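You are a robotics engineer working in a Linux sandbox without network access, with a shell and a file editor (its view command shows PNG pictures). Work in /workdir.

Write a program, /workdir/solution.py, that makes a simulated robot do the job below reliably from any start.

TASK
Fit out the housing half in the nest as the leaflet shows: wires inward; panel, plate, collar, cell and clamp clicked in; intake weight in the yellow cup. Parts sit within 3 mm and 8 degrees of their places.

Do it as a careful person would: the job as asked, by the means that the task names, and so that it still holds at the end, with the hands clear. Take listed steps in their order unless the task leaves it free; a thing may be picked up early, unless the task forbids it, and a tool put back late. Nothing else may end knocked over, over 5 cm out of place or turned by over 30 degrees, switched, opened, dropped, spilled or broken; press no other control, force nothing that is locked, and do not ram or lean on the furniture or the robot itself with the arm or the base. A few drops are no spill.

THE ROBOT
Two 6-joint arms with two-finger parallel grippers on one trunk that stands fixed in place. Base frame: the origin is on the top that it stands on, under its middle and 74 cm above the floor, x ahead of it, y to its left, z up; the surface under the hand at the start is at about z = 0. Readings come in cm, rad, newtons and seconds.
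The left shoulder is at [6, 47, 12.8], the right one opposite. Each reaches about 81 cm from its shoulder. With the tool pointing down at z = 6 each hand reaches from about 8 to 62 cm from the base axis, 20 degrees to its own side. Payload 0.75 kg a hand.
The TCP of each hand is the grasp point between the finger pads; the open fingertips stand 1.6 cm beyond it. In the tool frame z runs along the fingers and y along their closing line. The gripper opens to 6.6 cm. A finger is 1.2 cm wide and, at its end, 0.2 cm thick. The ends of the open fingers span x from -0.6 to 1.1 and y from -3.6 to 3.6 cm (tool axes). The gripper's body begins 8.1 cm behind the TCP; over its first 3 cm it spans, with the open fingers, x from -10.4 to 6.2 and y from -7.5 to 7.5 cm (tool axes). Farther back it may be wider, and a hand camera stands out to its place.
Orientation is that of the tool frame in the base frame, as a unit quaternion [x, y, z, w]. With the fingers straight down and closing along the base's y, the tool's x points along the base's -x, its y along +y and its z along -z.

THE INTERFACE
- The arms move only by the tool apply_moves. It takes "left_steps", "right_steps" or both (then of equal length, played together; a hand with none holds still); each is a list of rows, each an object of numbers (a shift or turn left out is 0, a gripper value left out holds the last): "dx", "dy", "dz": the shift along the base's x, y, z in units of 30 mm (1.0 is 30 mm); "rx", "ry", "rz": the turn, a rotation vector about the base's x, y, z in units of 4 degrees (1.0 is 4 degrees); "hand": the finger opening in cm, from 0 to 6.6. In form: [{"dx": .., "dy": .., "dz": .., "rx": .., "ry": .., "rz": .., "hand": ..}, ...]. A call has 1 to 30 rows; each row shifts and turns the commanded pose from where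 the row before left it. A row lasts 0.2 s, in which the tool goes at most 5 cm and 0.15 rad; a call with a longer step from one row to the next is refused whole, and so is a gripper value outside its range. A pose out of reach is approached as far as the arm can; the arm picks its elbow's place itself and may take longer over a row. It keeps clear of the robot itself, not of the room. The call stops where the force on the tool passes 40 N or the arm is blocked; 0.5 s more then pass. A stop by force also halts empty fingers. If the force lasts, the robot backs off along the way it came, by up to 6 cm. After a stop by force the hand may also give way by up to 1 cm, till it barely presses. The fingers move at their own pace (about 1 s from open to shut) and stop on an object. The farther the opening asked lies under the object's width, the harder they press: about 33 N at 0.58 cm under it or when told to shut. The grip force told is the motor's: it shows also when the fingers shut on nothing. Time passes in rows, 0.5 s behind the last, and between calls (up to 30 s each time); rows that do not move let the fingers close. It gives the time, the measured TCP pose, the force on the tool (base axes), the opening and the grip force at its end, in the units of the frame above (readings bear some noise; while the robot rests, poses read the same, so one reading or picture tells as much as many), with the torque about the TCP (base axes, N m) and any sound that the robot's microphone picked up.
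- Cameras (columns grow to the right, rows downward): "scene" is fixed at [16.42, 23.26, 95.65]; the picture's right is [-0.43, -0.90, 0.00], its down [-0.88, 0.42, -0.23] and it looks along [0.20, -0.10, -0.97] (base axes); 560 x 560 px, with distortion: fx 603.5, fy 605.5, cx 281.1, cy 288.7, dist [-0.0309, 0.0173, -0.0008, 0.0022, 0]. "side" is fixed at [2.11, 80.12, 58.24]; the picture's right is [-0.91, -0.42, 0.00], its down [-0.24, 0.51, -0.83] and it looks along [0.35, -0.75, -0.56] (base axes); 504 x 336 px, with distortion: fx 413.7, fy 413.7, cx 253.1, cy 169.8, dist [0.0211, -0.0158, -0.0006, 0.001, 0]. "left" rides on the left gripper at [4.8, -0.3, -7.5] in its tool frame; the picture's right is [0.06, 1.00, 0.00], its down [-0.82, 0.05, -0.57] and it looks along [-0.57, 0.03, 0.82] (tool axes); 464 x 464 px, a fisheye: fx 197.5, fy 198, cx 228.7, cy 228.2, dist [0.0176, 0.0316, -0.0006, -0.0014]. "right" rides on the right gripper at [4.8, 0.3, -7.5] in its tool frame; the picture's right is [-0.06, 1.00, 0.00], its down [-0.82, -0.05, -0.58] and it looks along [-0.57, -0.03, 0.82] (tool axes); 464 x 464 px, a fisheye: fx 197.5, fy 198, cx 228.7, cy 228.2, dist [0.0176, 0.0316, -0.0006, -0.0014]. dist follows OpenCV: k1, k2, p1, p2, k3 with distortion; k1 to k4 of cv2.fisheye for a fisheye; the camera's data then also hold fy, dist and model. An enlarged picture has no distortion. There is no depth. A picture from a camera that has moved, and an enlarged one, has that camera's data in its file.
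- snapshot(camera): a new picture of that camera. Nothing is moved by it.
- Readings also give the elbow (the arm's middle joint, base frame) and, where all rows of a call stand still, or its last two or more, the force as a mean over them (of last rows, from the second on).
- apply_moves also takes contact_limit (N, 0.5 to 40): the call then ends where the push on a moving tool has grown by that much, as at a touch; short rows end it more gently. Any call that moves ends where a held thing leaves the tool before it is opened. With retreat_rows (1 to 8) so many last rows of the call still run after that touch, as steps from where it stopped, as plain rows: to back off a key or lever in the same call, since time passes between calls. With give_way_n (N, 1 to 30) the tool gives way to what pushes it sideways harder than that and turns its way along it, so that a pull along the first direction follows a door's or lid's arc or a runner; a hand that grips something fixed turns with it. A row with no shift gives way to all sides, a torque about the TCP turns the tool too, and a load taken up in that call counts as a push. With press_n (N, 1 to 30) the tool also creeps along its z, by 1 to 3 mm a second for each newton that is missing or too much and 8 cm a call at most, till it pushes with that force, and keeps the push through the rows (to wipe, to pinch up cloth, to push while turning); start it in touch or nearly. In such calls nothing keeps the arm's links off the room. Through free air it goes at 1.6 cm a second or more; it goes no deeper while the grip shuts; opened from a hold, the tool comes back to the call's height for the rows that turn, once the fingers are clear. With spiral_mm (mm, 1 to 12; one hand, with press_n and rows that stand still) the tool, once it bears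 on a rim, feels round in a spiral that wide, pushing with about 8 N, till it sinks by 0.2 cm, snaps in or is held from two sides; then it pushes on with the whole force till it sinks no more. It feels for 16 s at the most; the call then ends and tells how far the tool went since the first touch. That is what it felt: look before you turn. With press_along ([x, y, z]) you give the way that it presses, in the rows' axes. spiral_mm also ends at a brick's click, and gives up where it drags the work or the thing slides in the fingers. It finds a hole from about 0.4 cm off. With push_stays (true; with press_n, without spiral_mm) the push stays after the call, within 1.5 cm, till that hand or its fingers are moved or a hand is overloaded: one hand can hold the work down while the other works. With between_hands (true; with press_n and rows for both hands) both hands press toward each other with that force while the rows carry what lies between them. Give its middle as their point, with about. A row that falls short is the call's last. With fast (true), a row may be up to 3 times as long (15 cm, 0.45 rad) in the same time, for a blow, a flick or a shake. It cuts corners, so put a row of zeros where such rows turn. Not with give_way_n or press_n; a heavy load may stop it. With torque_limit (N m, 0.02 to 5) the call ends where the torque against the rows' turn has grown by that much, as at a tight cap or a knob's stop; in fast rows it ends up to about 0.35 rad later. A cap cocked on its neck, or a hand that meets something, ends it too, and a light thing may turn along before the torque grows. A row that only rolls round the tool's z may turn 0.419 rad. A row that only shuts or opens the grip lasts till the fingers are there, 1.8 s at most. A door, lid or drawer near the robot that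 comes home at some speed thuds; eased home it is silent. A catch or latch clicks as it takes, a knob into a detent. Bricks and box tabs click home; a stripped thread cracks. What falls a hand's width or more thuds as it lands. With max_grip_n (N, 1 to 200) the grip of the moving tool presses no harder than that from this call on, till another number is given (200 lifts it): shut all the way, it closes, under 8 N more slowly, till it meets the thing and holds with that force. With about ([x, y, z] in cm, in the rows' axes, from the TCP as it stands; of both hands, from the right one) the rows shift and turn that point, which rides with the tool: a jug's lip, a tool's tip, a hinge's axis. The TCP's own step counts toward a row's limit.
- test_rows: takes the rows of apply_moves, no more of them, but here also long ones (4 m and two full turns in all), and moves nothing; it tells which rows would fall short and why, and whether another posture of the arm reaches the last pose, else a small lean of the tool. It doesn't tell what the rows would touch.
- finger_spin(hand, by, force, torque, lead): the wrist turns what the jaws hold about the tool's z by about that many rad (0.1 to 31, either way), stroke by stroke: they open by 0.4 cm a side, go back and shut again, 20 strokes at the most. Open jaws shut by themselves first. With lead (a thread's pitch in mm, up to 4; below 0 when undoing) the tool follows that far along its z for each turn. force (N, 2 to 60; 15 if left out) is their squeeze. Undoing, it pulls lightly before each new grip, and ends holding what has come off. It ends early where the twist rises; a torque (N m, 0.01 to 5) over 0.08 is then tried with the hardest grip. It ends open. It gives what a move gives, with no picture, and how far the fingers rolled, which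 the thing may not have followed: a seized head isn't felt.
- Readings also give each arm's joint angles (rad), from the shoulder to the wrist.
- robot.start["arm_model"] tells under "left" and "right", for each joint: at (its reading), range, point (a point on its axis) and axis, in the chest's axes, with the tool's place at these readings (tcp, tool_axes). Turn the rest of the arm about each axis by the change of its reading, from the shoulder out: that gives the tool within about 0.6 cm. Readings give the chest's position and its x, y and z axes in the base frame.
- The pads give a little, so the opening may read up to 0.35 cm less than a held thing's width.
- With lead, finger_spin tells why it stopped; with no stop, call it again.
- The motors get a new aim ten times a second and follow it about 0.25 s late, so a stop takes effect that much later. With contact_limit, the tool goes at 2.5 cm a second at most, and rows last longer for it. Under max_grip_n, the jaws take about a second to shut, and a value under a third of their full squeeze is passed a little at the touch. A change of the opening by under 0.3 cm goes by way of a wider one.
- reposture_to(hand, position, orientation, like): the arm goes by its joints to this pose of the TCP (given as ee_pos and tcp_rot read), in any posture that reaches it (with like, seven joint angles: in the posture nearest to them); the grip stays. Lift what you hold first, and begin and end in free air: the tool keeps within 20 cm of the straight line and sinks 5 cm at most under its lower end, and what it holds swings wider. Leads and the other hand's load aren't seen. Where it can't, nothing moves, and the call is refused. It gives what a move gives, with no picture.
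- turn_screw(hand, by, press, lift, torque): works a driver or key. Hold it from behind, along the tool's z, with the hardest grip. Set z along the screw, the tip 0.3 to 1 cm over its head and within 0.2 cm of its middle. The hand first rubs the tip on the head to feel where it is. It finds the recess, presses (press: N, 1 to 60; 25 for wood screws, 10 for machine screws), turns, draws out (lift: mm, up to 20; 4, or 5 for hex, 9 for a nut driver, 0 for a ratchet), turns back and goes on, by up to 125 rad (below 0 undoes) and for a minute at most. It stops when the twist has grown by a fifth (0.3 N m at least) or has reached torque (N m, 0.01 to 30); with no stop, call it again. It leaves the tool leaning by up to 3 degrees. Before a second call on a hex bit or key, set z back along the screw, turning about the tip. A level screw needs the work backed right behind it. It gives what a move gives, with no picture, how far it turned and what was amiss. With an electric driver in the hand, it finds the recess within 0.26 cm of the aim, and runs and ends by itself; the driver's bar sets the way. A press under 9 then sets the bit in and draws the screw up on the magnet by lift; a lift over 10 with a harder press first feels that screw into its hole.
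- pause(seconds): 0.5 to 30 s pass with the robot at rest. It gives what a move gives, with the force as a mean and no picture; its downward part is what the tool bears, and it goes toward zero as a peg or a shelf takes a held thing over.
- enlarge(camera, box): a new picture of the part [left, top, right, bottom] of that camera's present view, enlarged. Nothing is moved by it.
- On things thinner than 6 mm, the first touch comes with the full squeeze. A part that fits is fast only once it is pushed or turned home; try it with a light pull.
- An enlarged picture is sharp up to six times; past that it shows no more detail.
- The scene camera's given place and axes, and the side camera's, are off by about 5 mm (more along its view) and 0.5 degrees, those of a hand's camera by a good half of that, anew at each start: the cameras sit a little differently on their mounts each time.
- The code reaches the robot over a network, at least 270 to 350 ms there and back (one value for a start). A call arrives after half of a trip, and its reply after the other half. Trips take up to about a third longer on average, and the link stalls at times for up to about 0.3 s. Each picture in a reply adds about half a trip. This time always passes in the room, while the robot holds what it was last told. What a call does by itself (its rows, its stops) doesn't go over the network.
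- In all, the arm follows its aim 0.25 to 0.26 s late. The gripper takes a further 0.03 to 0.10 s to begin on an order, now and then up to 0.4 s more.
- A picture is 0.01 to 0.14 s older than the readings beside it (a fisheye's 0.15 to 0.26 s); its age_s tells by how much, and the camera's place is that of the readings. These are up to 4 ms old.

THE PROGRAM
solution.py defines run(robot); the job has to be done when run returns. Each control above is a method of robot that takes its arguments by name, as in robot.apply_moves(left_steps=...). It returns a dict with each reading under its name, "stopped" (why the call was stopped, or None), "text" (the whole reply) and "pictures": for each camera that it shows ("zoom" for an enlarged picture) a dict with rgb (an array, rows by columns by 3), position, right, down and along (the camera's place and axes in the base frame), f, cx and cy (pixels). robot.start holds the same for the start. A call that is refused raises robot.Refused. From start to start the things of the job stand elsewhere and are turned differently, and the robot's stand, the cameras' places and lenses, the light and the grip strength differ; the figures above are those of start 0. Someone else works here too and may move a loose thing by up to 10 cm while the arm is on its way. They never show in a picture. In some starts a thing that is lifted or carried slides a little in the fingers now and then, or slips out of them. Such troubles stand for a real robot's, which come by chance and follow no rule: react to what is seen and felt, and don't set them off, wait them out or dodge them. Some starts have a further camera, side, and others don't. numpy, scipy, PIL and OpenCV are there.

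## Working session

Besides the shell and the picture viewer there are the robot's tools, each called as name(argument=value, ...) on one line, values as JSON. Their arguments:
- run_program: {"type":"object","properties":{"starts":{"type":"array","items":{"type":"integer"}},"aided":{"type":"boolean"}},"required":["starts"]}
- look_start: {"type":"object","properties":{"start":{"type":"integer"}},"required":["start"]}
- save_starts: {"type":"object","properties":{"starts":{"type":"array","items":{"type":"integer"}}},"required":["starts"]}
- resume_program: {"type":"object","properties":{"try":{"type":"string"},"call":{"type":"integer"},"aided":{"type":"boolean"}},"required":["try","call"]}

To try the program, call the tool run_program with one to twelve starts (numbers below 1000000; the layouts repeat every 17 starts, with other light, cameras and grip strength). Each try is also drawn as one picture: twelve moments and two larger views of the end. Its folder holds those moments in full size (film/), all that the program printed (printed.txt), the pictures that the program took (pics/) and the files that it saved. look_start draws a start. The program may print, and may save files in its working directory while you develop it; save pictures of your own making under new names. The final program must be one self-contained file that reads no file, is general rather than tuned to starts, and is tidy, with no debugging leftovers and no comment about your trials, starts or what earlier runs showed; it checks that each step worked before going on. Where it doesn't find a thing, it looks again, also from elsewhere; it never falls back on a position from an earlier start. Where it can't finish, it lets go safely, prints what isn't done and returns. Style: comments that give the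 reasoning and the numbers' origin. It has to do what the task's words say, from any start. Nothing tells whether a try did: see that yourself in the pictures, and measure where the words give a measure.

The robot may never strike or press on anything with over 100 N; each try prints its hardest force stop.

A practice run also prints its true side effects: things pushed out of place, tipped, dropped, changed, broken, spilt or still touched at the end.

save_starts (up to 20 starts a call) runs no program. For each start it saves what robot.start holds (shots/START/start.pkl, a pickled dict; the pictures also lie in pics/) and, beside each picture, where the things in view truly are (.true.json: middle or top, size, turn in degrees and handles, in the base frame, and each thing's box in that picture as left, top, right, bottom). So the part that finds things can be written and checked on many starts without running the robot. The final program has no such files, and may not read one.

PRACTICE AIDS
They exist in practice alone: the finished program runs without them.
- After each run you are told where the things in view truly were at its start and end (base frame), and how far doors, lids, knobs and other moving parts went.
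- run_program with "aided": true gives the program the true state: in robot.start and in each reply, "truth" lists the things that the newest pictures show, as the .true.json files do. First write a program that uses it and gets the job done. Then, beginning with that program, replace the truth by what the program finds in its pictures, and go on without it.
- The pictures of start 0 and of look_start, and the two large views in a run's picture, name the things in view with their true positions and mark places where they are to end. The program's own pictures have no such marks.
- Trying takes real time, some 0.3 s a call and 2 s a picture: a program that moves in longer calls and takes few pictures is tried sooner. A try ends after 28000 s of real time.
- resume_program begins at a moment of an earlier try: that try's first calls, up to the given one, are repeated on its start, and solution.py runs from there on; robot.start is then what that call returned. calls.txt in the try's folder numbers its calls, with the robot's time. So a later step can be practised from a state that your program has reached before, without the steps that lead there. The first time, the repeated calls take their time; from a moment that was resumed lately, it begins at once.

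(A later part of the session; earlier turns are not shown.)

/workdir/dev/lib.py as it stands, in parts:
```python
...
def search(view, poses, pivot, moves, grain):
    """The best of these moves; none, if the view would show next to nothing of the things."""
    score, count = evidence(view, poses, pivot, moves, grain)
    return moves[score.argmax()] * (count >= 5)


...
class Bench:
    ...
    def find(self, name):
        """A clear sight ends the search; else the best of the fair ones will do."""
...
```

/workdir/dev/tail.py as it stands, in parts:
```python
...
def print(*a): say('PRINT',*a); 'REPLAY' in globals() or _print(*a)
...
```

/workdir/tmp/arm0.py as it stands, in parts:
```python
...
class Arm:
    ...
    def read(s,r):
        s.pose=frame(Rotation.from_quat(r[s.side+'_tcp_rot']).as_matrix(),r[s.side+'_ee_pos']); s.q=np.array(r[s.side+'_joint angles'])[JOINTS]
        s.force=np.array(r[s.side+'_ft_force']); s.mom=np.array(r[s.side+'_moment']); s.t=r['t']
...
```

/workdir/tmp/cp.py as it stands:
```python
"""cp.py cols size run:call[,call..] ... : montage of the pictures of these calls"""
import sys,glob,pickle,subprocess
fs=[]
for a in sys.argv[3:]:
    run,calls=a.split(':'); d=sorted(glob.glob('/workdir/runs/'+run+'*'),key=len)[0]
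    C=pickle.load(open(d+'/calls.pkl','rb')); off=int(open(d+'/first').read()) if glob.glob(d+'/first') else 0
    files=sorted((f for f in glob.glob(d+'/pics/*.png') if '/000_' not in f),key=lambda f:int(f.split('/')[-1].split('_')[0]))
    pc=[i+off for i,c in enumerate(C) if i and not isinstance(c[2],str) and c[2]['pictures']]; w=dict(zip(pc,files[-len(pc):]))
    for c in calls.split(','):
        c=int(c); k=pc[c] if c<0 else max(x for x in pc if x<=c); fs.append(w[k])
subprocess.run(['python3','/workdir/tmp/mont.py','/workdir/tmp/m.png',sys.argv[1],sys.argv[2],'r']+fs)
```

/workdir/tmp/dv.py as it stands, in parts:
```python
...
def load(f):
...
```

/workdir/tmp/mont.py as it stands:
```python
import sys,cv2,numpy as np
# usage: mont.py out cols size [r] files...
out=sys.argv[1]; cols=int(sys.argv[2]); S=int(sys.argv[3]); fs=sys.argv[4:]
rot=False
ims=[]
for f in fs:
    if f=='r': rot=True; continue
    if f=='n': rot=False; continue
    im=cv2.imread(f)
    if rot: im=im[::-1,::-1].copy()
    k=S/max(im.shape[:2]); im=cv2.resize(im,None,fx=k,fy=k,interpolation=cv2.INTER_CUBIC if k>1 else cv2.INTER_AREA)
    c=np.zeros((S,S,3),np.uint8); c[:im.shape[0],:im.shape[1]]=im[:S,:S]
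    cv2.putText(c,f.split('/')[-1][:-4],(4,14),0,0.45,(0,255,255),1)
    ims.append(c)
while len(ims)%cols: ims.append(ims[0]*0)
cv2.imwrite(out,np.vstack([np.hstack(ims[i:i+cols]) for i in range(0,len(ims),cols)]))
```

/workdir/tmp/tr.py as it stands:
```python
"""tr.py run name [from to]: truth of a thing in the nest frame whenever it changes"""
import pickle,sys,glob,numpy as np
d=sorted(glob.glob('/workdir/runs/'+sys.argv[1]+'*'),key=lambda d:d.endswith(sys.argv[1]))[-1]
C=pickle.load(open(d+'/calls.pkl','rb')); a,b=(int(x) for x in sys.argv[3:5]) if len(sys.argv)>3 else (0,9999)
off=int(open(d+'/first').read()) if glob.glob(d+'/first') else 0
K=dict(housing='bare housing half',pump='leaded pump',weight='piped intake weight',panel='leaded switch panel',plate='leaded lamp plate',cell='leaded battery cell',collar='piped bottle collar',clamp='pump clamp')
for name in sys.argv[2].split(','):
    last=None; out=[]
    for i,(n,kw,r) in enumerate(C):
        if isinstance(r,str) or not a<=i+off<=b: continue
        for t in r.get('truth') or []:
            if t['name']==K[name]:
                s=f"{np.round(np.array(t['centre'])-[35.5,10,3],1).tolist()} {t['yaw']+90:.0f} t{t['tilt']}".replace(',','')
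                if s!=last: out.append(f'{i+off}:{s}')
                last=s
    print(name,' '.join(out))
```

View /workdir/tmp/m.png

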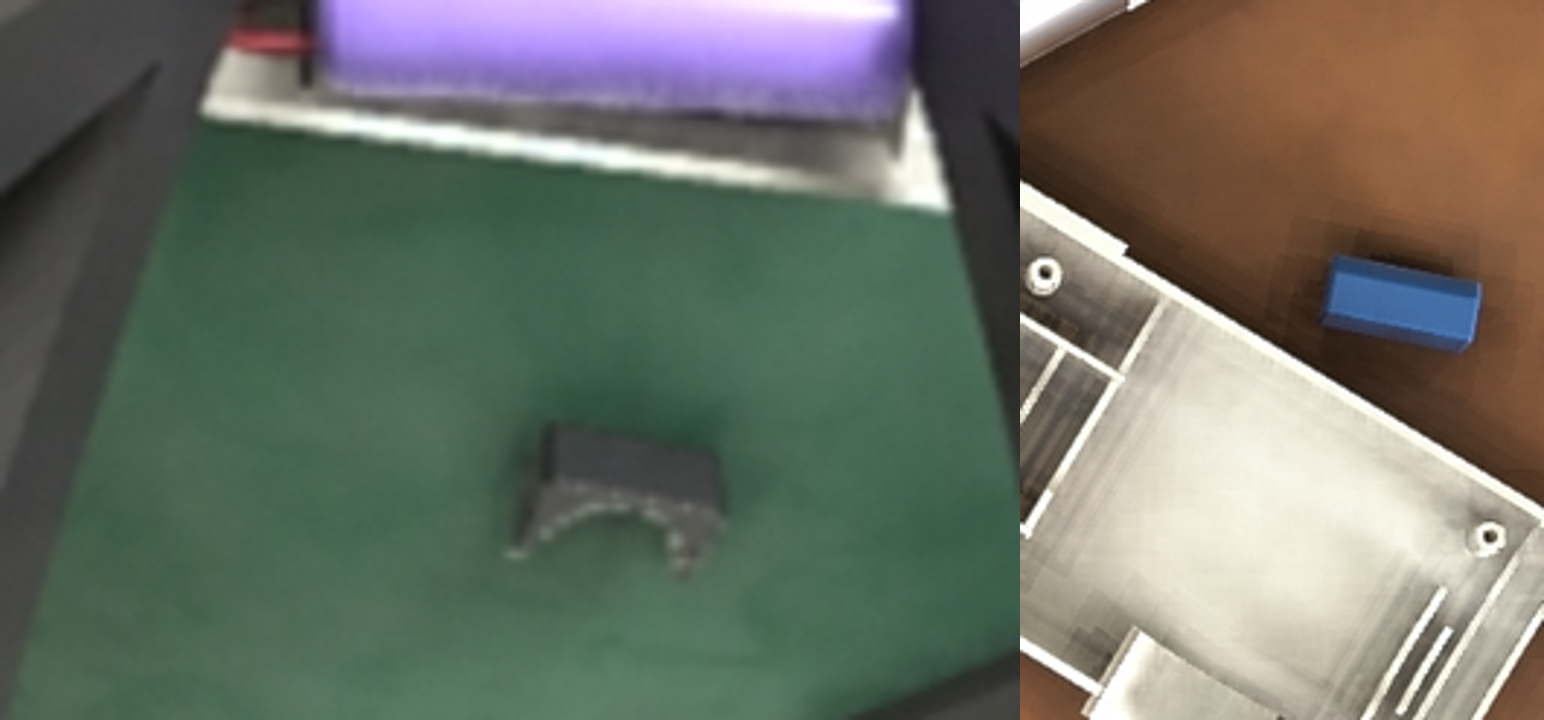

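```bash
cd /workdir && cat > tmp/cellz.py <<'EOF'
import glob,re,pickle,numpy as np
rows=[]
for d in sorted(glob.glob('/workdir/runs/0[2345]*')):
    try: L=open(d+'/log.txt').read().split('\n'); C=pickle.load(open(d+'/calls.pkl','rb'))
    except Exception: continue
    if glob.glob(d+'/first'): continue
    z=None
    for l in L:
        m=re.search(r'(\d+) fingers left 0 -> (4\.[6-9]\d*|5\.[0-2]\d*) tip \[(.*?)\]',l)
        if m:
            v=[float(x) for x in m[3].split()]
            if abs(v[0]-6)<1 and abs(v[1]-3.8)<1: z=v[2]; x=v[0]; gap=float(m[2])
        m=re.search(r'(\d+) fingers left 5.84 -> \S+ tip \[(.*?)\]',l)
        if m and z is not None:
            n=int(m[1]); v=[float(x) for x in m[2].split()]
            if v[0]>-8: continue
            dx=C[n][2]['left_ee_pos'][0]-C[n-1][2]['left_ee_pos'][0]
            h=[[t['centre'] for t in C[k][2].get('truth') or [] if t['name']=='bare housing half'] for k in(n-1,n,n+1)]
            rows.append((z,x,gap,v[2],round(dx,2),[round(a[0][2],1) if a else None for a in h],d[-12:])); z=None
for r in sorted(rows)[:22]: print(r)
print(len(rows)); z=np.array([r[0] for r in rows]); print(z.mean(),z.std(),np.sort(z)[-12:])
for r in sorted(rows)[-6:]: print(r)
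EOF
python3 tmp/cellz.py; grep -h "missed the cell\|cell has left" runs/0[34]*/log.txt | wc -l; grep -H "seat_cell:" runs/0[34]*/log.txt | cut -c1-120 | head -30
```

```text
(-0.33, 5.89, 4.9, -0.38, 0.21, [2.0, 2.1, 4.2], '044_start218')
(-0.29, 5.84, 4.9, -0.38, -0.05, [2.0, 2.0, 2.0], '/030_start12')
(-0.29, 5.89, 4.9, -0.34, 0.0, [2.0, 2.0, 2.0], 's/033_start1')
(-0.29, 5.94, 4.9, -0.19, 0.0, [2.0, 2.0, 2.0], '044_start217')
(-0.27, 5.88, 4.92, -0.35, 0.0, [2.0, 2.0, 2.0], '044_start222')
(-0.26, 5.97, 4.86, -0.35, 0.23, [2.0, 2.2, 2.3], '041_start206')
(-0.25, 5.9, 4.87, -0.2, -0.03, [2.0, 2.0, 2.0], 's/029_start0')
(-0.24, 5.83, 4.88, -0.34, -0.02, [2.0, 2.0, 2.0], '041_start210')
(-0.24, 5.88, 4.88, -0.27, -0.07, [2.0, 2.0, 2.0], '044_start220')
(-0.24, 5.89, 4.87, -0.28, -0.01, [2.0, 2.0, 2.0], 's/032_start9')
(-0.24, 5.96, 4.9, -0.01, -0.02, [2.0, 2.0, 2.0], '041_start205')
(-0.22, 5.85, 4.87, -0.29, -0.01, [2.0, 2.0, 2.0], '/034_start13')
(-0.22, 5.85, 4.88, -0.24, 0.02, [2.0, 2.0, 2.0], 's/032_start1')
(-0.22, 5.92, 4.89, -0.3, -0.05, [2.0, 2.0, 2.0], 's/033_start4')
(-0.22, 5.93, 4.87, -0.19, 0.01, [2.0, 2.0, 2.0], '035_start109')
(-0.22, 5.94, 4.91, -0.2, 0.01, [2.0, 2.0, 2.0], '040_start128')
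(-0.21, 5.82, 4.92, -0.31, -0.09, [2.0, 2.0, 2.0], 's/030_start8')
(-0.21, 5.86, 4.87, -0.23, 0.0, [2.0, 2.0, 2.0], '035_start113')
(-0.2, 5.87, 4.92, -0.18, 0.0, [2.0, 2.0, 2.0], 's/030_start3')
(-0.19, 5.82, 4.86, -0.16, 0.0, [2.0, 2.0, 2.0], '044_start216')
(-0.19, 5.86, 4.89, -0.36, -0.05, [2.0, 2.0, 2.0], '041_start208')
(-0.19, 5.94, 4.92, -0.24, -0.11, [2.0, 2.0, 2.0], 's/032_start5')
92
-0.12706521739130436 0.08390649614015566 [-0.03 -0.02 -0.01  0.    0.    0.    0.    0.02  0.02  0.02  0.03  0.07]
(-0.0, 6.05, 4.92, -0.09, 0.01, [2.0, 2.0, 2.0], '/029_start16')
(0.02, 5.86, 4.87, -0.13, -0.04, [2.0, 2.0, 2.0], '040_start130')
(0.02, 5.9, 4.89, 0.03, 0.04, [2.0, 2.0, 2.0], '044_start212')
(0.02, 5.99, 4.89, -0.08, 0.0, [2.0, 2.0, 2.0], '041_start200')
(0.03, 5.96, 4.87, 0.0, 0.0, [2.0, 2.0, 2.0], 's/033_start6')
(0.07, 5.91, 4.88, 0.02, 0.0, [2.0, 2.0, 2.0], 's/029_start9')
1
runs/044_start213/log.txt: 44 PRINT seat_cell: stopped in row 17 (left hand): the held thing left the tool; the commande
runs/044_start213/log.txt: 67 PRINT seat_cell: stopped in row 4 (left hand): the held thing left the tool; the commanded
runs/044_start213/log.txt:138 PRINT seat_cell: the cell is not in sight
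```

```bash
cd /workdir && cat > tmp/lift.py <<'EOF'
import glob,re,pickle,numpy as np,sys
n=0
for d in sorted(glob.glob('/workdir/runs/'+sys.argv[1])):
    try: L=open(d+'/log.txt').read().split('\n'); C=pickle.load(open(d+'/calls.pkl','rb'))
    except Exception: continue
    if glob.glob(d+'/first'): continue
    for l in L:
        m=re.search(r'(\d+) fingers (\w+) (\S+) -> \S+ tip \[(.*?)\]',l)
        if m and float(m[3])>0 and float(m[3])<6.5:
            k=int(m[1]); n+=1
            h=[[t for t in C[i][2].get('truth') or [] if t['name']=='bare housing half'] for i in(k-1,k,k+1) if i<len(C) and not isinstance(C[i][2],str)]
            if len(h)==3 and all(h) and (h[2][0]['centre'][2]>max(h[0][0]['centre'][2],2.0)+.15):
                print(d[-12:],k,m[2],m[3],[(round(a[0]['centre'][2],1),a[0]['tilt']) for a in h])
print(n)
EOF
python3 tmp/lift.py '0[34]*'; ./LL 044_start218 118 150 | grep -v "v1 nest\|v3"; python3 tmp/cp.py 3 460 044_start218:106,107,119
```

```text
041_start206 63 left 5.84 [(2.0, 0), (2.2, 1), (2.3, 4)]
044_start218 78 left 5.84 [(2.0, 0), (2.1, 0), (4.2, 12)]
942
118 settle 1 [-0.03 0.1 -0.21]
125 PRINT seat_housing: the left hand has met something
131 TEXT None every row is in reach
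135 TEXT None every row is in reach
141 settle 1 [0 0.07 -0.17]
148 PRINT seat_housing: the left hand has met something
```

View /workdir/tmp/m.png

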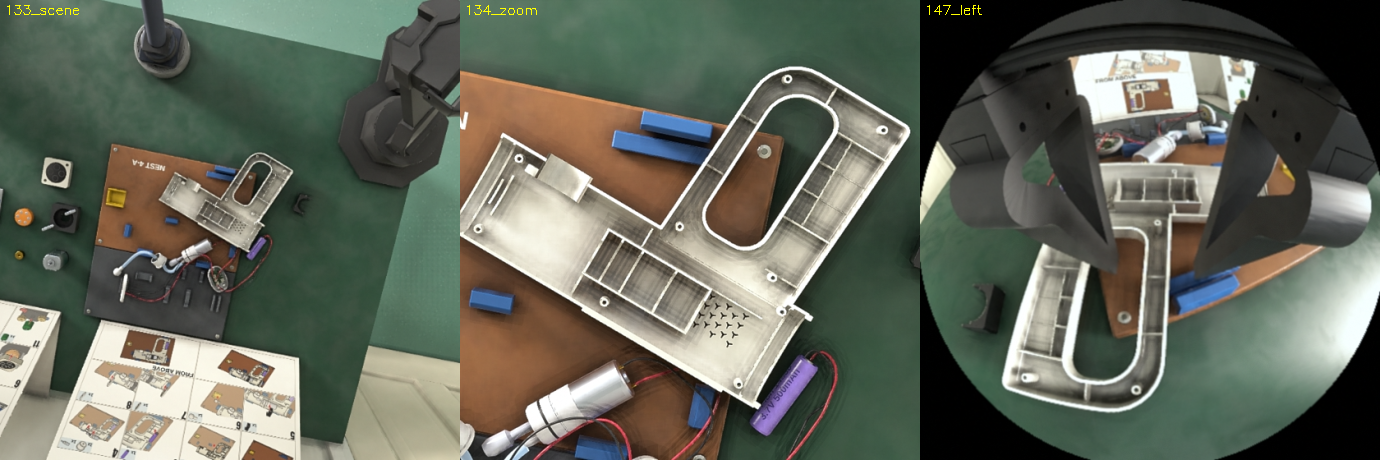

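```bash
cd /workdir && for s in 212 213 214 215 216 217 219 220 221 222 223; do echo -n "$s "; grep -B1 "faults" runs/044_start$s/log.txt | grep -o "weight [0-9./]* \[[^]]*\]" | tr '\n' ' '; python3 tmp/tr.py 044_start$s weight | rev | cut -d: -f1 | rev; done; for s in 214 215 222 219; do grep STEP runs/044_start$s/log.txt | tail -9 | tr '\n' ' '; echo; grep -E "fit [0-9]+ v[23] housing|press|fingers" runs/044_start$s/log.txt | awk '{ if ($2=="fit") {sub(/.*housing [0-9.\/]* \[/,""); sub(/\].*/,""); printf "(%s %s %s) ",$1,$2,$6} else printf "%s:%s%s ",$1,substr($2,1,1),($2=="press"?$3:$4) }' | rev | cut -c1-1000 | rev; echo; done
```

```text
212 weight 1.00/44 [ -5.96 -14.18  -1.27   0.    -0.    -1.56] 213 weight 1.00/44 [ -5.94 -14.03  -1.27  -0.     0.     0.42] weight 1.00/44 [ -5.88 -14.05  -1.27  -0.     0.     0.74] 214 weight 1.00/44 [ -5.88 -14.11  -1.27  -0.    -0.     1.78] weight 1.00/44 [ -5.77 -14.24  -1.27  -0.    -0.     1.41] weight 1.00/44 [ -6.03 -14.22  -1.27  -0.    -0.    -0.58] 215 weight 1.00/43 [ -5.91 -13.97  -1.27  -0.    -0.     2.95] weight 1.00/43 [ -5.78 -14.21  -1.27   0.    -0.     1.32] 216 weight 1.00/44 [ -5.95 -14.1   -1.27  -0.    -0.     1.41] 217 weight 1.00/45 [ -5.84 -14.2   -1.27   0.    -0.     0.53] 219 weight 1.00/45 [ -5.83 -14.15  -1.27   0.    -0.     0.63] weight 1.00/45 [ -5.64 -14.29  -1.27  -0.    -0.     0.95] weight 1.00/45 [ -5.88 -14.25  -1.27   0.    -0.    -0.38] 220 weight 1.00/44 [ -5.71 -14.21  -1.27   0.     0.    -0.64] weight 1.00/44 [ -5.95 -14.14  -1.27  -0.     0.    -0.07] 221 weight 1.00/44 [ -5.81 -14.11  -1.27   0.     0.     0.15] 222 weight 1.00/44 [ -6.02 -14.    -1.27  -0.     0.     1.9 ] weight 1.00/44 [ -5.95 -14.12  -1.27  -0.     0.     0.82] 223 weight 1.00/45 [ -5.99 -14.01  -1.27  -0.     0.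     0.71] 130 STEP seat_weight 133 STEP seat_panel 158 STEP seat_plate 183 STEP inspect 188 STEP seat_housing 204 STEP inspect 209 STEP seat_weight 231 STEP inspect 236 STEP finish 

159 STEP seat_clamp 186 STEP seat_housing 187 STEP seat_weight 190 STEP seat_panel 215 STEP seat_plate 240 STEP inspect 245 STEP seat_housing 262 STEP inspect 267 STEP finish 

107 STEP seat_clamp 134 STEP seat_housing 135 STEP seat_weight 160 STEP seat_panel 189 STEP seat_plate 218 STEP inspect 223 STEP seat_housing 241 STEP inspect 246 STEP finish 

128 STEP seat_weight 153 STEP seat_panel 180 STEP seat_plate 202 STEP inspect 207 STEP seat_housing 226 STEP inspect 231 STEP seat_weight 267 STEP inspect 272 STEP finish 
bash: rev: command not found
bash: rev: command not found
Exception ignored on flushing sys.stdout:
BrokenPipeError: [Errno 32] Broken pipe
bash: rev: command not found
bash: rev: command not found
Exception ignored on flushing sys.stdout:
BrokenPipeError: [Errno 32] Broken pipe
bash: rev: command not found
bash: rev: command not found
Exception ignored on flushing sys.stdout:
BrokenPipeError: [Errno 32] Broken pipe
bash: rev: command not found
bash: rev: command not found
Exception ignored on flushing sys.stdout:
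BrokenPipeError: [Errno 32] Broken pipe
bash: rev: command not found
bash: rev: command not found
Exception ignored on flushing sys.stdout:
BrokenPipeError: [Errno 32] Broken pipe
bash: rev: command not found
bash: rev: command not found
Exception ignored on flushing sys.stdout:
BrokenPipeError: [Errno 32] Broken pipe
bash: rev: command not found
bash: rev: command not found
Exception ignored on flushing sys.stdout:
BrokenPipeError: [Errno 32] Broken pipe
bash: rev: command not found
bash: rev: command not found
Exception ignored on flushing sys.stdout:
BrokenPipeError: [Errno 32] Broken pipe
bash: rev: command not found
bash: rev: command not found
Exception ignored on flushing sys.stdout:
BrokenPipeError: [Errno 32] Broken pipe
bash: rev: command not found
bash: rev: command not found
Exception ignored on flushing sys.stdout:
BrokenPipeError: [Errno 32] Broken pipe
bash: rev: command not found
bash: rev: command not found
Exception ignored on flushing sys.stdout:
BrokenPipeError: [Errno 32] Broken pipe
bash: rev: command not found
bash: rev: command not found
bash: rev: command not found
bash: rev: command not found
bash: rev: command not found
bash: rev: command not found
bash: rev: command not found
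bash: rev: command not found
```

```bash
cd /workdir && cat > tmp/hseq.py <<'EOF'
import glob,re,sys
for d in sorted(glob.glob('/workdir/runs/'+sys.argv[1]+'*')):
    out=[];last=None;prev=None
    for l in open(d+'/log.txt'):
        m=re.search(r'fit \d+ v\d housing \S+ \[(.*?)\]',l)
        if m: v=[float(x) for x in m[1].split()]; last='(%.2f %.2f %.1f)'%(v[0],v[1],v[5])
        m=re.search(r'STEP (\w+)|(press)|fingers \w+ (0) ',l)
        if m:
            if last: out.append(last); last=None
            out.append((m[1] or '').replace('seat_','').upper() or ('p' if m[2] else 'g'))
        if 'faults' in l: out.append(last); break
    s=' '.join(out); print(d[-3:],s[s.find('CLAMP'):].replace('0.','.'))
EOF
python3 tmp/hseq.py 044; python3 tmp/hseq.py 041; python3 - <<'EOF'
import json,glob
print(open('/workdir/start0/pics/000_scene.json').read()[:300]); print(glob.glob('/workdir/start0/*'),glob.glob('/workdir/start0/pics/*'))
import pickle
C=pickle.load(open('/workdir/runs/044_start215/calls.pkl','rb'))
for t in C[-2][2]['truth']:
    if 'weight' in t['name'] or 'cup' in t['name'] or 'nest' in t['name']: print(t)
EOF
```

```text
212 CLAMP (.07 -.06 .4) g (.11 .03 .6) p HOUSING (.06 .08 .4) WEIGHT (.07 .05 .6) g (.02 -.06 .3) PANEL (.03 -.07 .2) g (.03 -.06 .1) p PLATE (.10 -.07 .4) g (.20 -.05 .0) p INSPECT (.20 -.03 .3)
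213 CLAMP (-.12 -.03 -.2) g (-.06 -.00 -.0) p HOUSING (.12 .05 -.3) WEIGHT (.14 -.01 -.2) g (.14 -.01 -.3) PANEL (.13 -.02 -.5) g (.16 -.05 -.5) p PLATE (.12 -.07 -1.1) g g (.15 -.04 -1.1) g (.20 -.06 -1.1) p INSPECT (.17 -.01 -1.3)
214 CLAMP (-.05 -.07 -.9) g (-.02 .03 -.6) p HOUSING (-.12 .09 -.7) WEIGHT (-.13 -.01 -.6) PANEL (-.06 .01 -.4) g (-.11 .10 -.7) p PLATE (-.04 -.05 -.5) g (-.03 -.02 -.7) p INSPECT (.03 -.01 -1.2)
215 CLAMP (-.03 -.11 -.6) g (-.10 .02 -.6) p p HOUSING (-.13 .03 -.9) WEIGHT (-.13 -.09 -.9) PANEL (-.14 -.08 -.7) g (-.10 .07 -.7) p PLATE (-.12 -.04 -.6) g (-.05 -.02 -.7) p INSPECT (-.11 .08 -1.4)
216 CLAMP (-.04 -.08 -.6) g (-.02 .05 -.5) p HOUSING (-.11 .12 -.5) WEIGHT (-.11 .02 -.3) PANEL (-.14 .05 -.3) g (-.09 .06 -.4) p PLATE (-.11 .05 -.1) g (-.08 .07 -.0) p INSPECT (-.08 .04 -.3)
217 CLAMP (-.04 -.08 -.2) g (-.04 .03 .0) p HOUSING (-.00 .03 .0) WEIGHT (-.03 -.06 .2) PANEL (.01 .01 .2) g (.01 .01 -.0) p PLATE (-.02 -.01 .3) g (.03 .03 .4) p INSPECT (.01 -.03 .6)
218 H
219 CLAMP (.00 -.04 -.1) g (.05 .01 -.0) p HOUSING (.00 .12 -.3) WEIGHT (-.02 .07 -.1) g (-.05 .56 .5) PANEL (-.01 .06 -.2) g (.01 .09 -.2) p PLATE (-.05 -.04 -.5) g (-.00 -.04 -.6) p INSPECT (.17 -.03 -.8)
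220 CLAMP (.12 -.08 -.2) g (.19 -.02 .0) p HOUSING (.09 .05 -.3) WEIGHT (.13 .01 -.3) g (.11 -.01 -.1) PANEL (1.23 -.00 .0) g (1.00 -.12 -.1) p PLATE (.59 .01 -.0) g (.54 -.03 1.0) p INSPECT (.43 .03 1.5)
221 CLAMP (-.05 -.04 .4) g (.01 .02 .4) p HOUSING (.05 .11 .2) WEIGHT (.04 .14 .4) g (.00 .09 .4) PANEL (.13 .09 .7) g (.07 .07 .3) p PLATE (-.06 -.00 .2) g (.01 .03 -.1) p INSPECT (.08 .07 .0)
222 CLAMP (.21 -.05 -.7) g (.23 .09 -.3) p p HOUSING (.09 .14 -.1) WEIGHT (.09 .10 .0) g (.09 .09 .1) PANEL (.07 .07 -.1) g (.09 .07 -.1) p PLATE (-.06 .04 -.4) g (-.03 .07 -.3) p p INSPECT (-.14 .07 -1.1)
223 CLAMP (.03 -.14 -1.2) g (.05 .04 -1.0) p HOUSING (.10 .12 -.8) WEIGHT (.10 -.01 -.7) PANEL (.06 -.02 -.7) g (.13 .03 -.7) p PLATE (-.05 .03 -.3) g (.00 .07 -.3) p INSPECT (-.07 .08 -.6)
200 CLAMP (.05 -.07 .5) g (.04 .03 .6) p HOUSING (.09 .05 .5) WEIGHT (.08 .03 .7) g (.12 .04 .8) PANEL (.14 .06 .6) g (.05 .12 .1) p PLATE (-.11 .08 .5) g (-.00 .08 .2) p INSPECT (.04 .11 -.1)
201 CLAMP (.07 -.05 .3) g (.06 .02 .6) p HOUSING (.09 .13 .4) WEIGHT (.09 .08 .7) g (.11 .04 .5) PANEL (.10 .02 .5) g (.12 .08 .5) p PLATE (.06 -.00 .3) g (.04 -.01 .2) INSPECT (.09 .05 .4)
202 CLAMP (-.10 -.01 -.4) g (-.09 .03 -.5) p HOUSING (-.06 .08 -.6) WEIGHT (-.07 -.03 -.4) PANEL (-.11 -.01 -.5) g (-.04 .03 -.4) p PLATE (-.17 -.05 -.4) g (-.16 -.06 -.7) p INSPECT (-.15 -.04 -1.1)
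203 CLAMP (.01 -.10 -.9) g (.06 .05 -.7) p HOUSING (-.11 .12 -.7) WEIGHT (-.11 -.00 -.7) PANEL (-.12 .06 -.6) g (-.08 .08 -.5) p PLATE (-.11 .02 -.4) g (-.08 .07 -.3) p INSPECT (-.04 .07 -.7)
204 CLAMP (.16 -.06 .5) g (.21 .04 .6) p HOUSING (.10 .13 .5) WEIGHT (.08 .05 1.0) g (.04 -.06 .6) g (.13 .08 1.0) PANEL (.14 .09 .6) g (.15 .10 .6) p PLATE (.12 .08 1.4) g (-.07 .08 .1) p INSPECT (-.08 .06 -.5)
205 CLAMP (-.22 -.17 -2.3) g (-.04 .02 -1.0) p HOUSING (-.10 -.02 -1.2) g (.00 -.01 .0) WEIGHT (-.06 -.00 .3) PANEL (.93 .10 1.4) g (-.02 .09 .2) p PLATE (-.06 .02 .3) g (-.06 .06 .0) p INSPECT (-.04 .06 -.2)
206 CLAMP (.06 -.11 -.7) g (.08 .00 -.2) p HOUSING (.03 -.01 -.2) WEIGHT (.02 -.03 .0) g (.04 -.07 .0) PANEL (.06 -.06 -.1) g (.04 -.04 -.4) p p g (.01 .06 -.2) p p g (-.02 .08 -.2) p p g (-.12 .01 -.2) p p (-.02 .00 -.2) g (-.08 .00 .1) g (-.02 .08 .3) p PLATE (-.00 .06 .6) g (.00 .05 .4) p INSPECT (-.01 -.02 .2)
207 CLAMP (-.02 -.07 -1.1) g (-.09 .04 -1.2) p HOUSING (-.06 .02 -1.2) WEIGHT (-.07 -.07 -1.0) PANEL (-.02 -.05 -1.0) g (-.04 -.02 -1.2) p PLATE (-.12 -.01 -.7) g (-.06 .01 -.8) p INSPECT (-.03 -.06 -.8)
208 CLAMP (.06 .03 -1.1) g (.09 -.07 -1.4) g (.14 .06 -1.2) p HOUSING (.03 .03 -1.1) WEIGHT (.03 -.05 -1.0) PANEL (-.01 -.05 -1.2) g (.06 -.01 -1.1) p PLATE (-.07 .03 -.8) g (-.06 .06 -.6) p INSPECT (-.04 .07 -.9)
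209 CLAMP (.00 .01 -.6) g (.01 .03 -.7) p HOUSING (-.10 .10 -.6) WEIGHT (-.12 .01 -.5) PANEL (-.11 .07 -.5) g (-.09 .05 -.6) p PLATE (-.15 .05 .1) g (-.10 .06 -.4) p INSPECT (-.14 .05 -1.4)
210 CLAMP (.07 -.47 -3.9) g (.23 .03 .1) p HOUSING (.07 .04 -.4) WEIGHT (.07 -.03 -.1) g (.15 .08 .2) PANEL (.20 .06 .3) g (.16 .07 -.0) p PLATE (-.04 .06 -.2) g (-.06 .07 -.1) p p g (.36 1.07 -.1) g (.82 .40 4.1) g g (2.04 -.50 14.9) g (.08 .04 .3) FINISH
211 CLAMP (.02 -.50 -.3) g (-.01 .02 -.4) p HOUSING (-.12 .01 -.7) WEIGHT (-.11 -.02 -.4) g (-.00 .08 .1) PANEL (-.03 .06 -.1) g (.02 .10 -.1) g (.04 .08 -.6) g (-.04 .08 .1) p PLATE (-.11 .05 .1) g (-.05 .07 .0) g (-.03 .06 .0) g (-.10 .06 -.7) p INSPECT (-.16 .05 -1.9)
{"position": [16.42, 23.26, 95.65], "right": [-0.4332, -0.9013, 0.0], "down": [-0.8781, 0.4221, -0.2253], "along": [0.2031, -0.0976, -0.9743], "f": 603.5, "cx": 281.1, "cy": 288.7, "fy": 605.5, "dist": [-0.0309, 0.0173, -0.0008, 0.0022, 0], "model": "radial", "age_s": 0.033}
['/workdir/start0/pics'] ['/workdir/start0/pics/000_scene.png', '/workdir/start0/pics/000_left.json', '/workdir/start0/pics/000_left.png', '/workdir/start0/pics/000_scene.json', '/workdir/start0/pics/000_right.png', '/workdir/start0/pics/000_side.json', '/workdir/start0/pics/000_right.json', '/workdir/start0/pics/000_side.png']
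{'name': 'piped intake weight', 'centre': [29.7, -3.8, 1.7], 'size': [2.1, 1.4, 1.4], 'yaw': 91.0, 'tilt': 0, 'foot_top_z': [1.0, 2.4]}
```

View /workdir/start0/pics/000_scene.png

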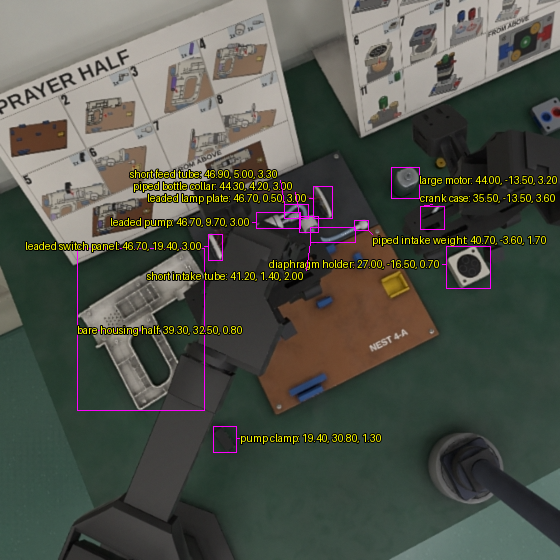

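```bash
cd /workdir && ./LL 044_start213 40 175 | grep -v "v1 nest\|TEXT None every" | awk '!/ v3 /|| !seen[$1]++' | cut -c1-120; python3 tmp/tr.py 044_start213 cell 40 175; ./LL 044_start216 100 135 | grep -v "v1 nest" | head -30
```

```text
 40 fit 24 v2 h0.96[-0.03 0.02 0.36] cell 0.96/199 [6.22 3.8 -0.51 0 -0.01 -89.99] n0.73
 41 settle 1 [-0.1 0.02 -0.17]
 42 fingers left 0 -> 4.91 tip [5.81 3.83 -0.31 0.15 -0.05 -0.17]
 44 TEXT stopped in row 17 (left hand): the held thing left the tool
 44 PRINT seat_cell: stopped in row 17 (left hand): the held thing left the tool
 45 fingers left 0 -> 0.03 tip [-1.86 5.85 3.62 0.8 -0.57 45.13]
 46 fingers left 5.84 -> 5.86 tip [-1.86 5.85 3.64 0.9 -0.61 45.13]
 60 fit 27 v3 cell 0.74/265 [1.95 5.64 -0.08 -6.39 -12.39 -81.67]
 64 fit 39 v2 h0.93[0.01 0.04 0.35] cell 0.99/201 [2 5.61 -0.21 0.03 -13.44 -82.39] n0.69
 65 settle 1 [0.01 0.03 0.22]
 66 fingers left 0 -> 4.9 tip [1.69 5.7 0.35 -13.74 -0.04 7.44]
 67 TEXT stopped in row 4 (left hand): the held thing left the tool
 67 PRINT seat_cell: stopped in row 4 (left hand): the held thing left the tool
 68 fingers left 0 -> 0.01 tip [1.51 5.88 3.37 -13.03 0.73 7.34]
 69 fingers left 5.84 -> 5.83 tip [1.48 5.85 3.37 -13.15 0.75 7.46]
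 83 fit 42 v3 cell 0.85/312 [1.61 5.93 -0.19 -10.95 -16.73 -72.27]
 83 plan cell [1.61 5.93 -0.19 0 -16.73 -72.27]
 83 plan left 1.43 tip [-1.3 0 -0.2] slant 12 5 goal [6 4 -1 0 0 -90]
 87 fit 53 v2 h0.94[-0.04 -0.03 0.32] cell 0.98/188 [1.62 5.91 -0.29 0.17 -17.68 -72.71] n0.81
 88 settle 1 [0.17 0.08 0.09]
 90 fit 55 v2 h0.92[-0.04 -0.03 0.34] cell 0.97/192 [1.61 5.91 -0.3 0.49 -17.52 -72.73] n0.79
 91 settle 1 [0.01 -0.05 0.12]
 92 fingers left 0 -> 1.25 tip [1.28 7 -0.73 -0.59 12.73 107.27]
 96 fit 65 v2 h0.71[0.09 0 2.16] cell 0.81/100 [6.31 3.94 1.05 0.23 0.23 -91.18] n0.19
 97 settle 1 [0.07 0.04 -0.06]
 99 fit 74 v2 h0.69[0.11 0 2.12] cell 0.79/100 [6.29 3.68 1.01 -0.17 -0.12 -89.9] n0.15
101 settle 2 [-0.02 -0.06 0.11]
102 fingers left 2.23 -> 2.26 tip [6.24 4.75 -0.29 -0.18 -4.04 90.31]
116 fit 79 v3 cell 0.36/95 [6.27 3.74 -1.69 -0.02 0.9 -90.51]
127 fit 100 v3 cell 0.30/74 [6.23 3.19 -1.7 -1.42 0.25 -90.93]
138 fit 114 v3 cell 0.12/22 [1.32 10.59 -2.04 -0.12 19.34 -0.59]
138 PRINT seat_cell: the cell is not in sight
151 fit 129 v3 cell 0.68/229 [6.3 3.7 -0.53 2.23 0.43 -90.76]
162 fit 158 v3 cell 0.48/164 [6.08 3.67 -0.18 -2.19 12.2 -83.42]
173 fit 172 v3 cell 0.11/23 [1.31 10.64 -2.06 -0.16 20.72 -0.5]
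cell 40:[6.2 3.8 -0.5] -90 t0 41:[6.2 4.1 -0.5] 269 t5 42:[6.2 3.9 -0.4] 269 t4 43:[6.0 4.2 2.5] 269 t4 44:[2.0 5.6 -0.1] -85 t17 66:[2.0 5.6 -0.2] -85 t17 67:[1.6 5.9 -0.2] -70 t19 91:[1.3 6.0 -0.6] -74 t11 92:[1.5 6.0 -0.5] -73 t11 93:[1.2 6.2 3.4] -73 t15 94:[6.1 4.1 1.3] 269 t2 97:[6.1 3.9 1.2] -89 t2 98:[6.1 3.8 1.2] -89 t2 99:[6.1 3.8 1.3] -89 t2 100:[6.1 3.8 0.1] -89 t1 101:[6.0 3.8 0.0] -89 t1 102:[6.2 3.7 -0.5] 269 t30
100 fit 84 v2 h0.87[0.01 -0.04 -0.43] pump 0.82/174 [-0.05 -0.07 0.91 -0.32 0.05 -0.63] n0.76
102 settle 2 [-0.06 -0.05 -0.02]
103 fingers left 3.22 -> 3.18 tip [0 2.25 0.2 0.11 24.43 89.02]
106 fit 86 v2 h0.88[-0.02 -0.09 -0.54] pump 0.85/184 [-0.03 0.05 0 -0.01 0 -0.36] n0.70
106 STEP seat_housing
107 STEP seat_clamp
111 fit 88 v1 clamp 0.88/89 [-20.99 7.17 -2.1 -0.01 0 -26.5]
111 fit 89 v1 clamp 0.75/93 [-20.82 6.83 -1.4 179.99 0 -26.38]
111 fit 90 v1 clamp 0.75/93 [-20.82 6.83 -1.4 179.99 0 -26.28]
111 fit 91 v1 clamp 0.88/89 [-20.99 7.17 -2.1 -0.01 0 -26.39]
111 fit 92 v1 clamp 0.32/48 [-20.38 7.65 -2.2 90 0 -26.38]
111 fit 93 v1 clamp 0.48/49 [-19.67 7.63 -2.1 0 0 63.43]
111 plan clamp [-20.99 7.17 -2.1 -0.01 0 -26.5]
112 TEXT None every row is in reach
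112 plan left 3.6 tip [0 0.3 0.2] slant 0 0 goal [-7 21 -2 0 0 -40]
116 fit 95 v2 h0.87[-0.04 0 -0.39] clamp 0.00/0 [-20.99 7.17 -2.1 -0.01 0 -26.5] n1.00
116 fit 96 v2 h0.87[-0.04 0 -0.39] clamp 0.00/0 [-20.99 7.17 -2.1 -0.01 0 -26.5] n1.00
116 PRINT seat_clamp: the clamp is not where it should be
120 fit 97 v1 clamp 0.36/37 [-16.3 7.41 -2.1 0.01 0 -0.65]
120 fit 98 v1 clamp 0.34/36 [-17.45 5.7 -2.1 0 0 -90.07]
120 fit 99 v1 clamp 0.31/32 [-16.29 7.58 -2.1 0 0 -4.02]
120 fit 100 v1 clamp 0.34/35 [-16.3 7.4 -2.1 0.01 0 1.94]
120 fit 101 v1 clamp 0.23/33 [-18.1 8.19 -2.2 -90 0 -89.82]
120 fit 102 v1 clamp 0.18/25 [-16.79 6.48 -2.2 -90 0 -0.51]
121 fit 103 v1 clamp 0.99/134 [-20 17.11 -2.1 0.02 0 -39.45]
121 fit 104 v1 clamp 0.86/129 [-19.82 16.99 -1.4 179.97 0 -39.36]
121 fit 105 v1 clamp 0.99/134 [-20 17.11 -2.1 0 0 -39.4]
121 fit 106 v1 clamp 0.87/130 [-19.81 16.99 -1.4 179.97 0 -39.28]
121 fit 107 v1 clamp 0.35/51 [-19.38 17.67 -2.2 90 0 -39.48]
121 fit 108 v1 clamp 0.71/106 [-19.8 17.02 -1.4 179.95 0 -40.54]
```

```bash
cd /workdir && cat PL; ls dev tmp | tr '\n' ' ' | cut -c1-1800; echo; cat dev/replay.py 2>/dev/null | head -60; grep -n "^def hunt" -A32 src/b_vision.py; grep "^116 fit" runs/044_start213/log.txt | cut -c1-100; python3 tmp/cp.py 3 420 044_start213:107,111,115,116,108,112
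```

```text
#!/bin/bash
# PL run name from to: recovery log with truth
d=$(ls -d /workdir/runs/$1 2>/dev/null || ls -d /workdir/runs/$1* | head -1)
awk -v a=${3:-0} -v b=${4:-9999} '$1>=a && $1<=b' $d/log.txt | grep -E "PRINT|plan |fingers|press|v2 .*$2|REFUSED" | sed 's/  */ /g; s/\[ /[/g; s/ \]/]/g; s/PRINT //; s/ | nest \([0-9.]*\)\/.*/ n\1/; s/housing [0-9.]*\/[0-9]* \[[^]]*\] | //; s/\([0-9]\.[0-9]\)[0-9]\([] ]\)/\1\2/g; s/fit [0-9]* v2 //' | cut -c1-120
python3 /workdir/tmp/tr.py $(basename $d) $2 ${3:-0} ${4:-9999} | fold -w 2000 | cut -c1-${5:-900}
dev: ba.py cam.py edge.py fit_finger.py fit_house.py fit_nest.py fit_nest2.py lib.py m_house.py m_nest.py probe_lib.py replay.py tail.py util.py  tmp: a.png arm0.py b.png c.png cellz.py cp.py cue.py cue2.py cue3.py cue_033_start10_197.pkl cue_033_start10_252.pkl cue_033_start10_297.pkl cue_033_start8_186.pkl drops.py dumpfits.py dv.py e.py e1.py e2.py e3.py e4.py e5.py e6.py ed.py exp1.py exp2.py exp3.py f17.pkl f18.pkl fits_034_start12_pump.pkl fits_034_start15_pump.pkl fits_034_start2_pump.pkl fits_034_start5_pump.pkl hid.py hid2.py house.pkl hs.py hseq.py jl.py lay.py lay0.png lay1.png lay2.png lift.py m.png m2.png m3.png main.py main_mishap.py mont.py o1.py o2.py o3.py off.py ortho.py pl1.py ps.py reach.py res.py roll.py roll2.py roll3.py roll4.py rolls.pkl solution_v1.py sweep.py t1.py t2.py t3.py t4.py t5.py t6.py t7.py t8.py tc.py tf.py ti.py ti2.py tp.py tr.py tw.py tw2.py wf.py wire.py wires.py wtest.py wviews.pkl zm.py 

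"""replay.py run_folder [--new] fit_ids... : replays a run offline (with the code it used, or the present solution.py) and draws fits"""
import sys; sys.path.insert(0,'/workdir/dev')
from util import *
def replay(run,new=False,upto=None):
    calls=pickle.load(open(run+'/calls.pkl','rb'))
    g={'__name__':'sol','REPLAY':1}; exec(compile(open('/workdir/solution.py' if new else run+'/solution.py').read(),'sol','exec'),g)
    files=sorted((f for f in glob.glob(run+'/pics/*.png') if '/000_' not in f),key=lambda f:int(f.split('/')[-1].split('_')[0]))
    pc=[i for i,c in enumerate(calls) if i and not isinstance(c[2],str) and c[2]['pictures']]; where=dict(zip(pc,files)); g['WHERE']=where
    def fill(i,r):
        r=dict(r); r['pictures']={k:dict(p) for k,p in r['pictures'].items()}
        for k,p in r['pictures'].items(): p['rgb']=cv2.imread(where[i] if i else f'{run}/pics/000_{k}.png')[:,:,::-1].copy()
        return r
    class Refused(Exception): pass
    class Stop(BaseException): pass
    class R:
        replay=True; start=fill(0,calls[0][2])
        def __getattr__(s,name):
            if name=='Refused': return Refused
            if name=='calls': return [(0,0,calls[min(g['N'][0],len(calls)-1)][2])]
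            def call(**kw):
                g['N'][0]+=1; i=g['N'][0]
                if i>=len(calls) or calls[i][0]!=name or (upto is not None and len(g['FITS'])>upto): raise Stop
                if isinstance(calls[i][2],str): raise Refused(calls[i][2])
                return fill(i,calls[i][2])
            return call
    try: g['run'](R())
    except Stop: pass
    return g
def draw(g,ids,S=1):
    ims=[]
    for i in ids:
        if i[0]=='c':
            im=cv2.imread(g['WHERE'][int(i[1:])])[::-1,::-1,::-1].copy(); cv2.putText(im,i,(4,14),0,.5,(255,255,0),1); ims.append(im); continue
        i,_,k=str(i).partition('.'); n,name,views,things=g['FITS'][int(i)]
        for v in (views if not k else [views[int(k)]]):
            im=cv2.resize(v.rgb,None,fx=S,fy=S,interpolation=cv2.INTER_CUBIC); e=g['edges_of'](v,things,4)
            for u in (v.project(e.points)+.5)*S-.5: cv2.circle(im,(int(round(u[0]*16)),int(round(u[1]*16))),16,(255,0,255),-1,cv2.LINE_AA,4)
            im=im[::-1,::-1].copy(); cv2.putText(im,f'{i} {name} c{n}',(4,14),0,.5,(255,255,0),1); ims.append(im)
    montage('/workdir/tmp/m.png',ims,min(3,len(ims)),520)
if __name__=='__main__':
    a=sys.argv[2:]; new='--new' in a; ids=[x for x in a if x[0]!='-']
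    run=sys.argv[1].rstrip('/'); run=sorted(glob.glob('/workdir/runs/*'))[-1] if run=='.' else sorted(glob.glob(f'/workdir/runs/{run}*'),key=len)[0]
    g=replay(run,new,max([int(x.split('.')[0]) for x in ids if x[0]!='c']+[-1]) if ids else None)
    if ids: draw(g,ids,2)
    if '--log' in a: print('\n'.join(g['LOG']))
228:def hunt(views, name, guesses, shifts, grain):
229-    """Guesses at a thing's pose, each after the shift (in the first camera's axes) that suits the views best,
230-    in the order of their merit. Dividing by the root of the count is fair to long and short outlines."""
231-    axes, ranked = views[0].pose[:3, :3], []
232-    for guess in guesses:
233-        scores, counts = zip(*(evidence(view, {name: guess}, frame(axes), shifts, grain) for view in views))
234-        score = np.sum(scores, axis=0) / np.sqrt(sum(counts) + 1)
235-        ranked.append((score.max(), shift(*axes @ shifts[score.argmax(), :3]) @ guess))
236-    return [pose for _, pose in sorted(ranked, key=lambda entry: -entry[0])]
237-
238-
239-def lattice(spans, steps):
240-    """All twists within +-spans, at these steps."""
241-    axes = [np.arange(-round(span / step), round(span / step) + 1) * step for span, step in zip(spans, steps)]
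242-    return np.stack(np.meshgrid(*axes), -1).reshape(-1, 6)
243-
244-
245-def fit(views, poses, freedoms, reaches, moves=None):
246-    """Move the things, as their freedoms allow, till their edges lie on those of the views. `reaches` are the
247-    ever shorter distances (cm) at which edges are sought. A thing's share is that of its edges that agree."""
248-    def placed(moves):
249-        now = dict(poses)
250-        for (names, pivot, _), move in zip(freedoms, moves):
251-            now.update({name: pivot @ twist(move) @ inv(pivot) @ now[name] for name in names})
252-        return now
253-
254-    moves = np.zeros((len(freedoms), 6)) if moves is None else np.array(moves)
255-    stiffness = block_diag(*(np.linalg.inv(freedom.spread) for freedom in freedoms))
256-    for reach in reaches:
257-        then, marks = placed(moves), []
258-        for view in views:
259-            edges = edges_of(view, then, 4)
260-            if len(edges.points):
116 fit 79 v3 cell 0.36/95 [  6.27   3.74  -1.69  -0.02   0.9  -90.51]
116 fit 80 v3 cell 0.31/80 [  6.3    3.76  -1.73   0.29   5.7  -86.94]
116 fit 81 v3 cell 0.27/69 [  6.41   3.72  -1.86  -0.26 -12.47 -90.58]
116 fit 82 v3 cell 0.34/91 [   6.48    3.77   -1.97   -1.3   -13.14 -101.05]
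116 fit 83 v3 cell 0.33/89 [  6.41   3.76  -1.87  -0.49  -9.32 -98.16]
116 fit 84 v3 cell 0.44/110 [  6.38   3.71  -1.49   0.79  24.21 -87.84]
116 fit 85 v3 cell 0.30/75 [  6.36   3.71  -1.81   0.11  12.4  -81.97]
116 fit 86 v3 cell 0.51/153 [  6.32   3.67  -1.     2.37 -10.82 -92.88]
116 fit 87 v3 cell 0.45/103 [  6.61   3.64  -2.02   1.87  29.97 -81.65]
116 fit 88 v3 cell 0.27/69 [  6.43   3.78  -1.93  -2.01 -19.83 -94.63]
```

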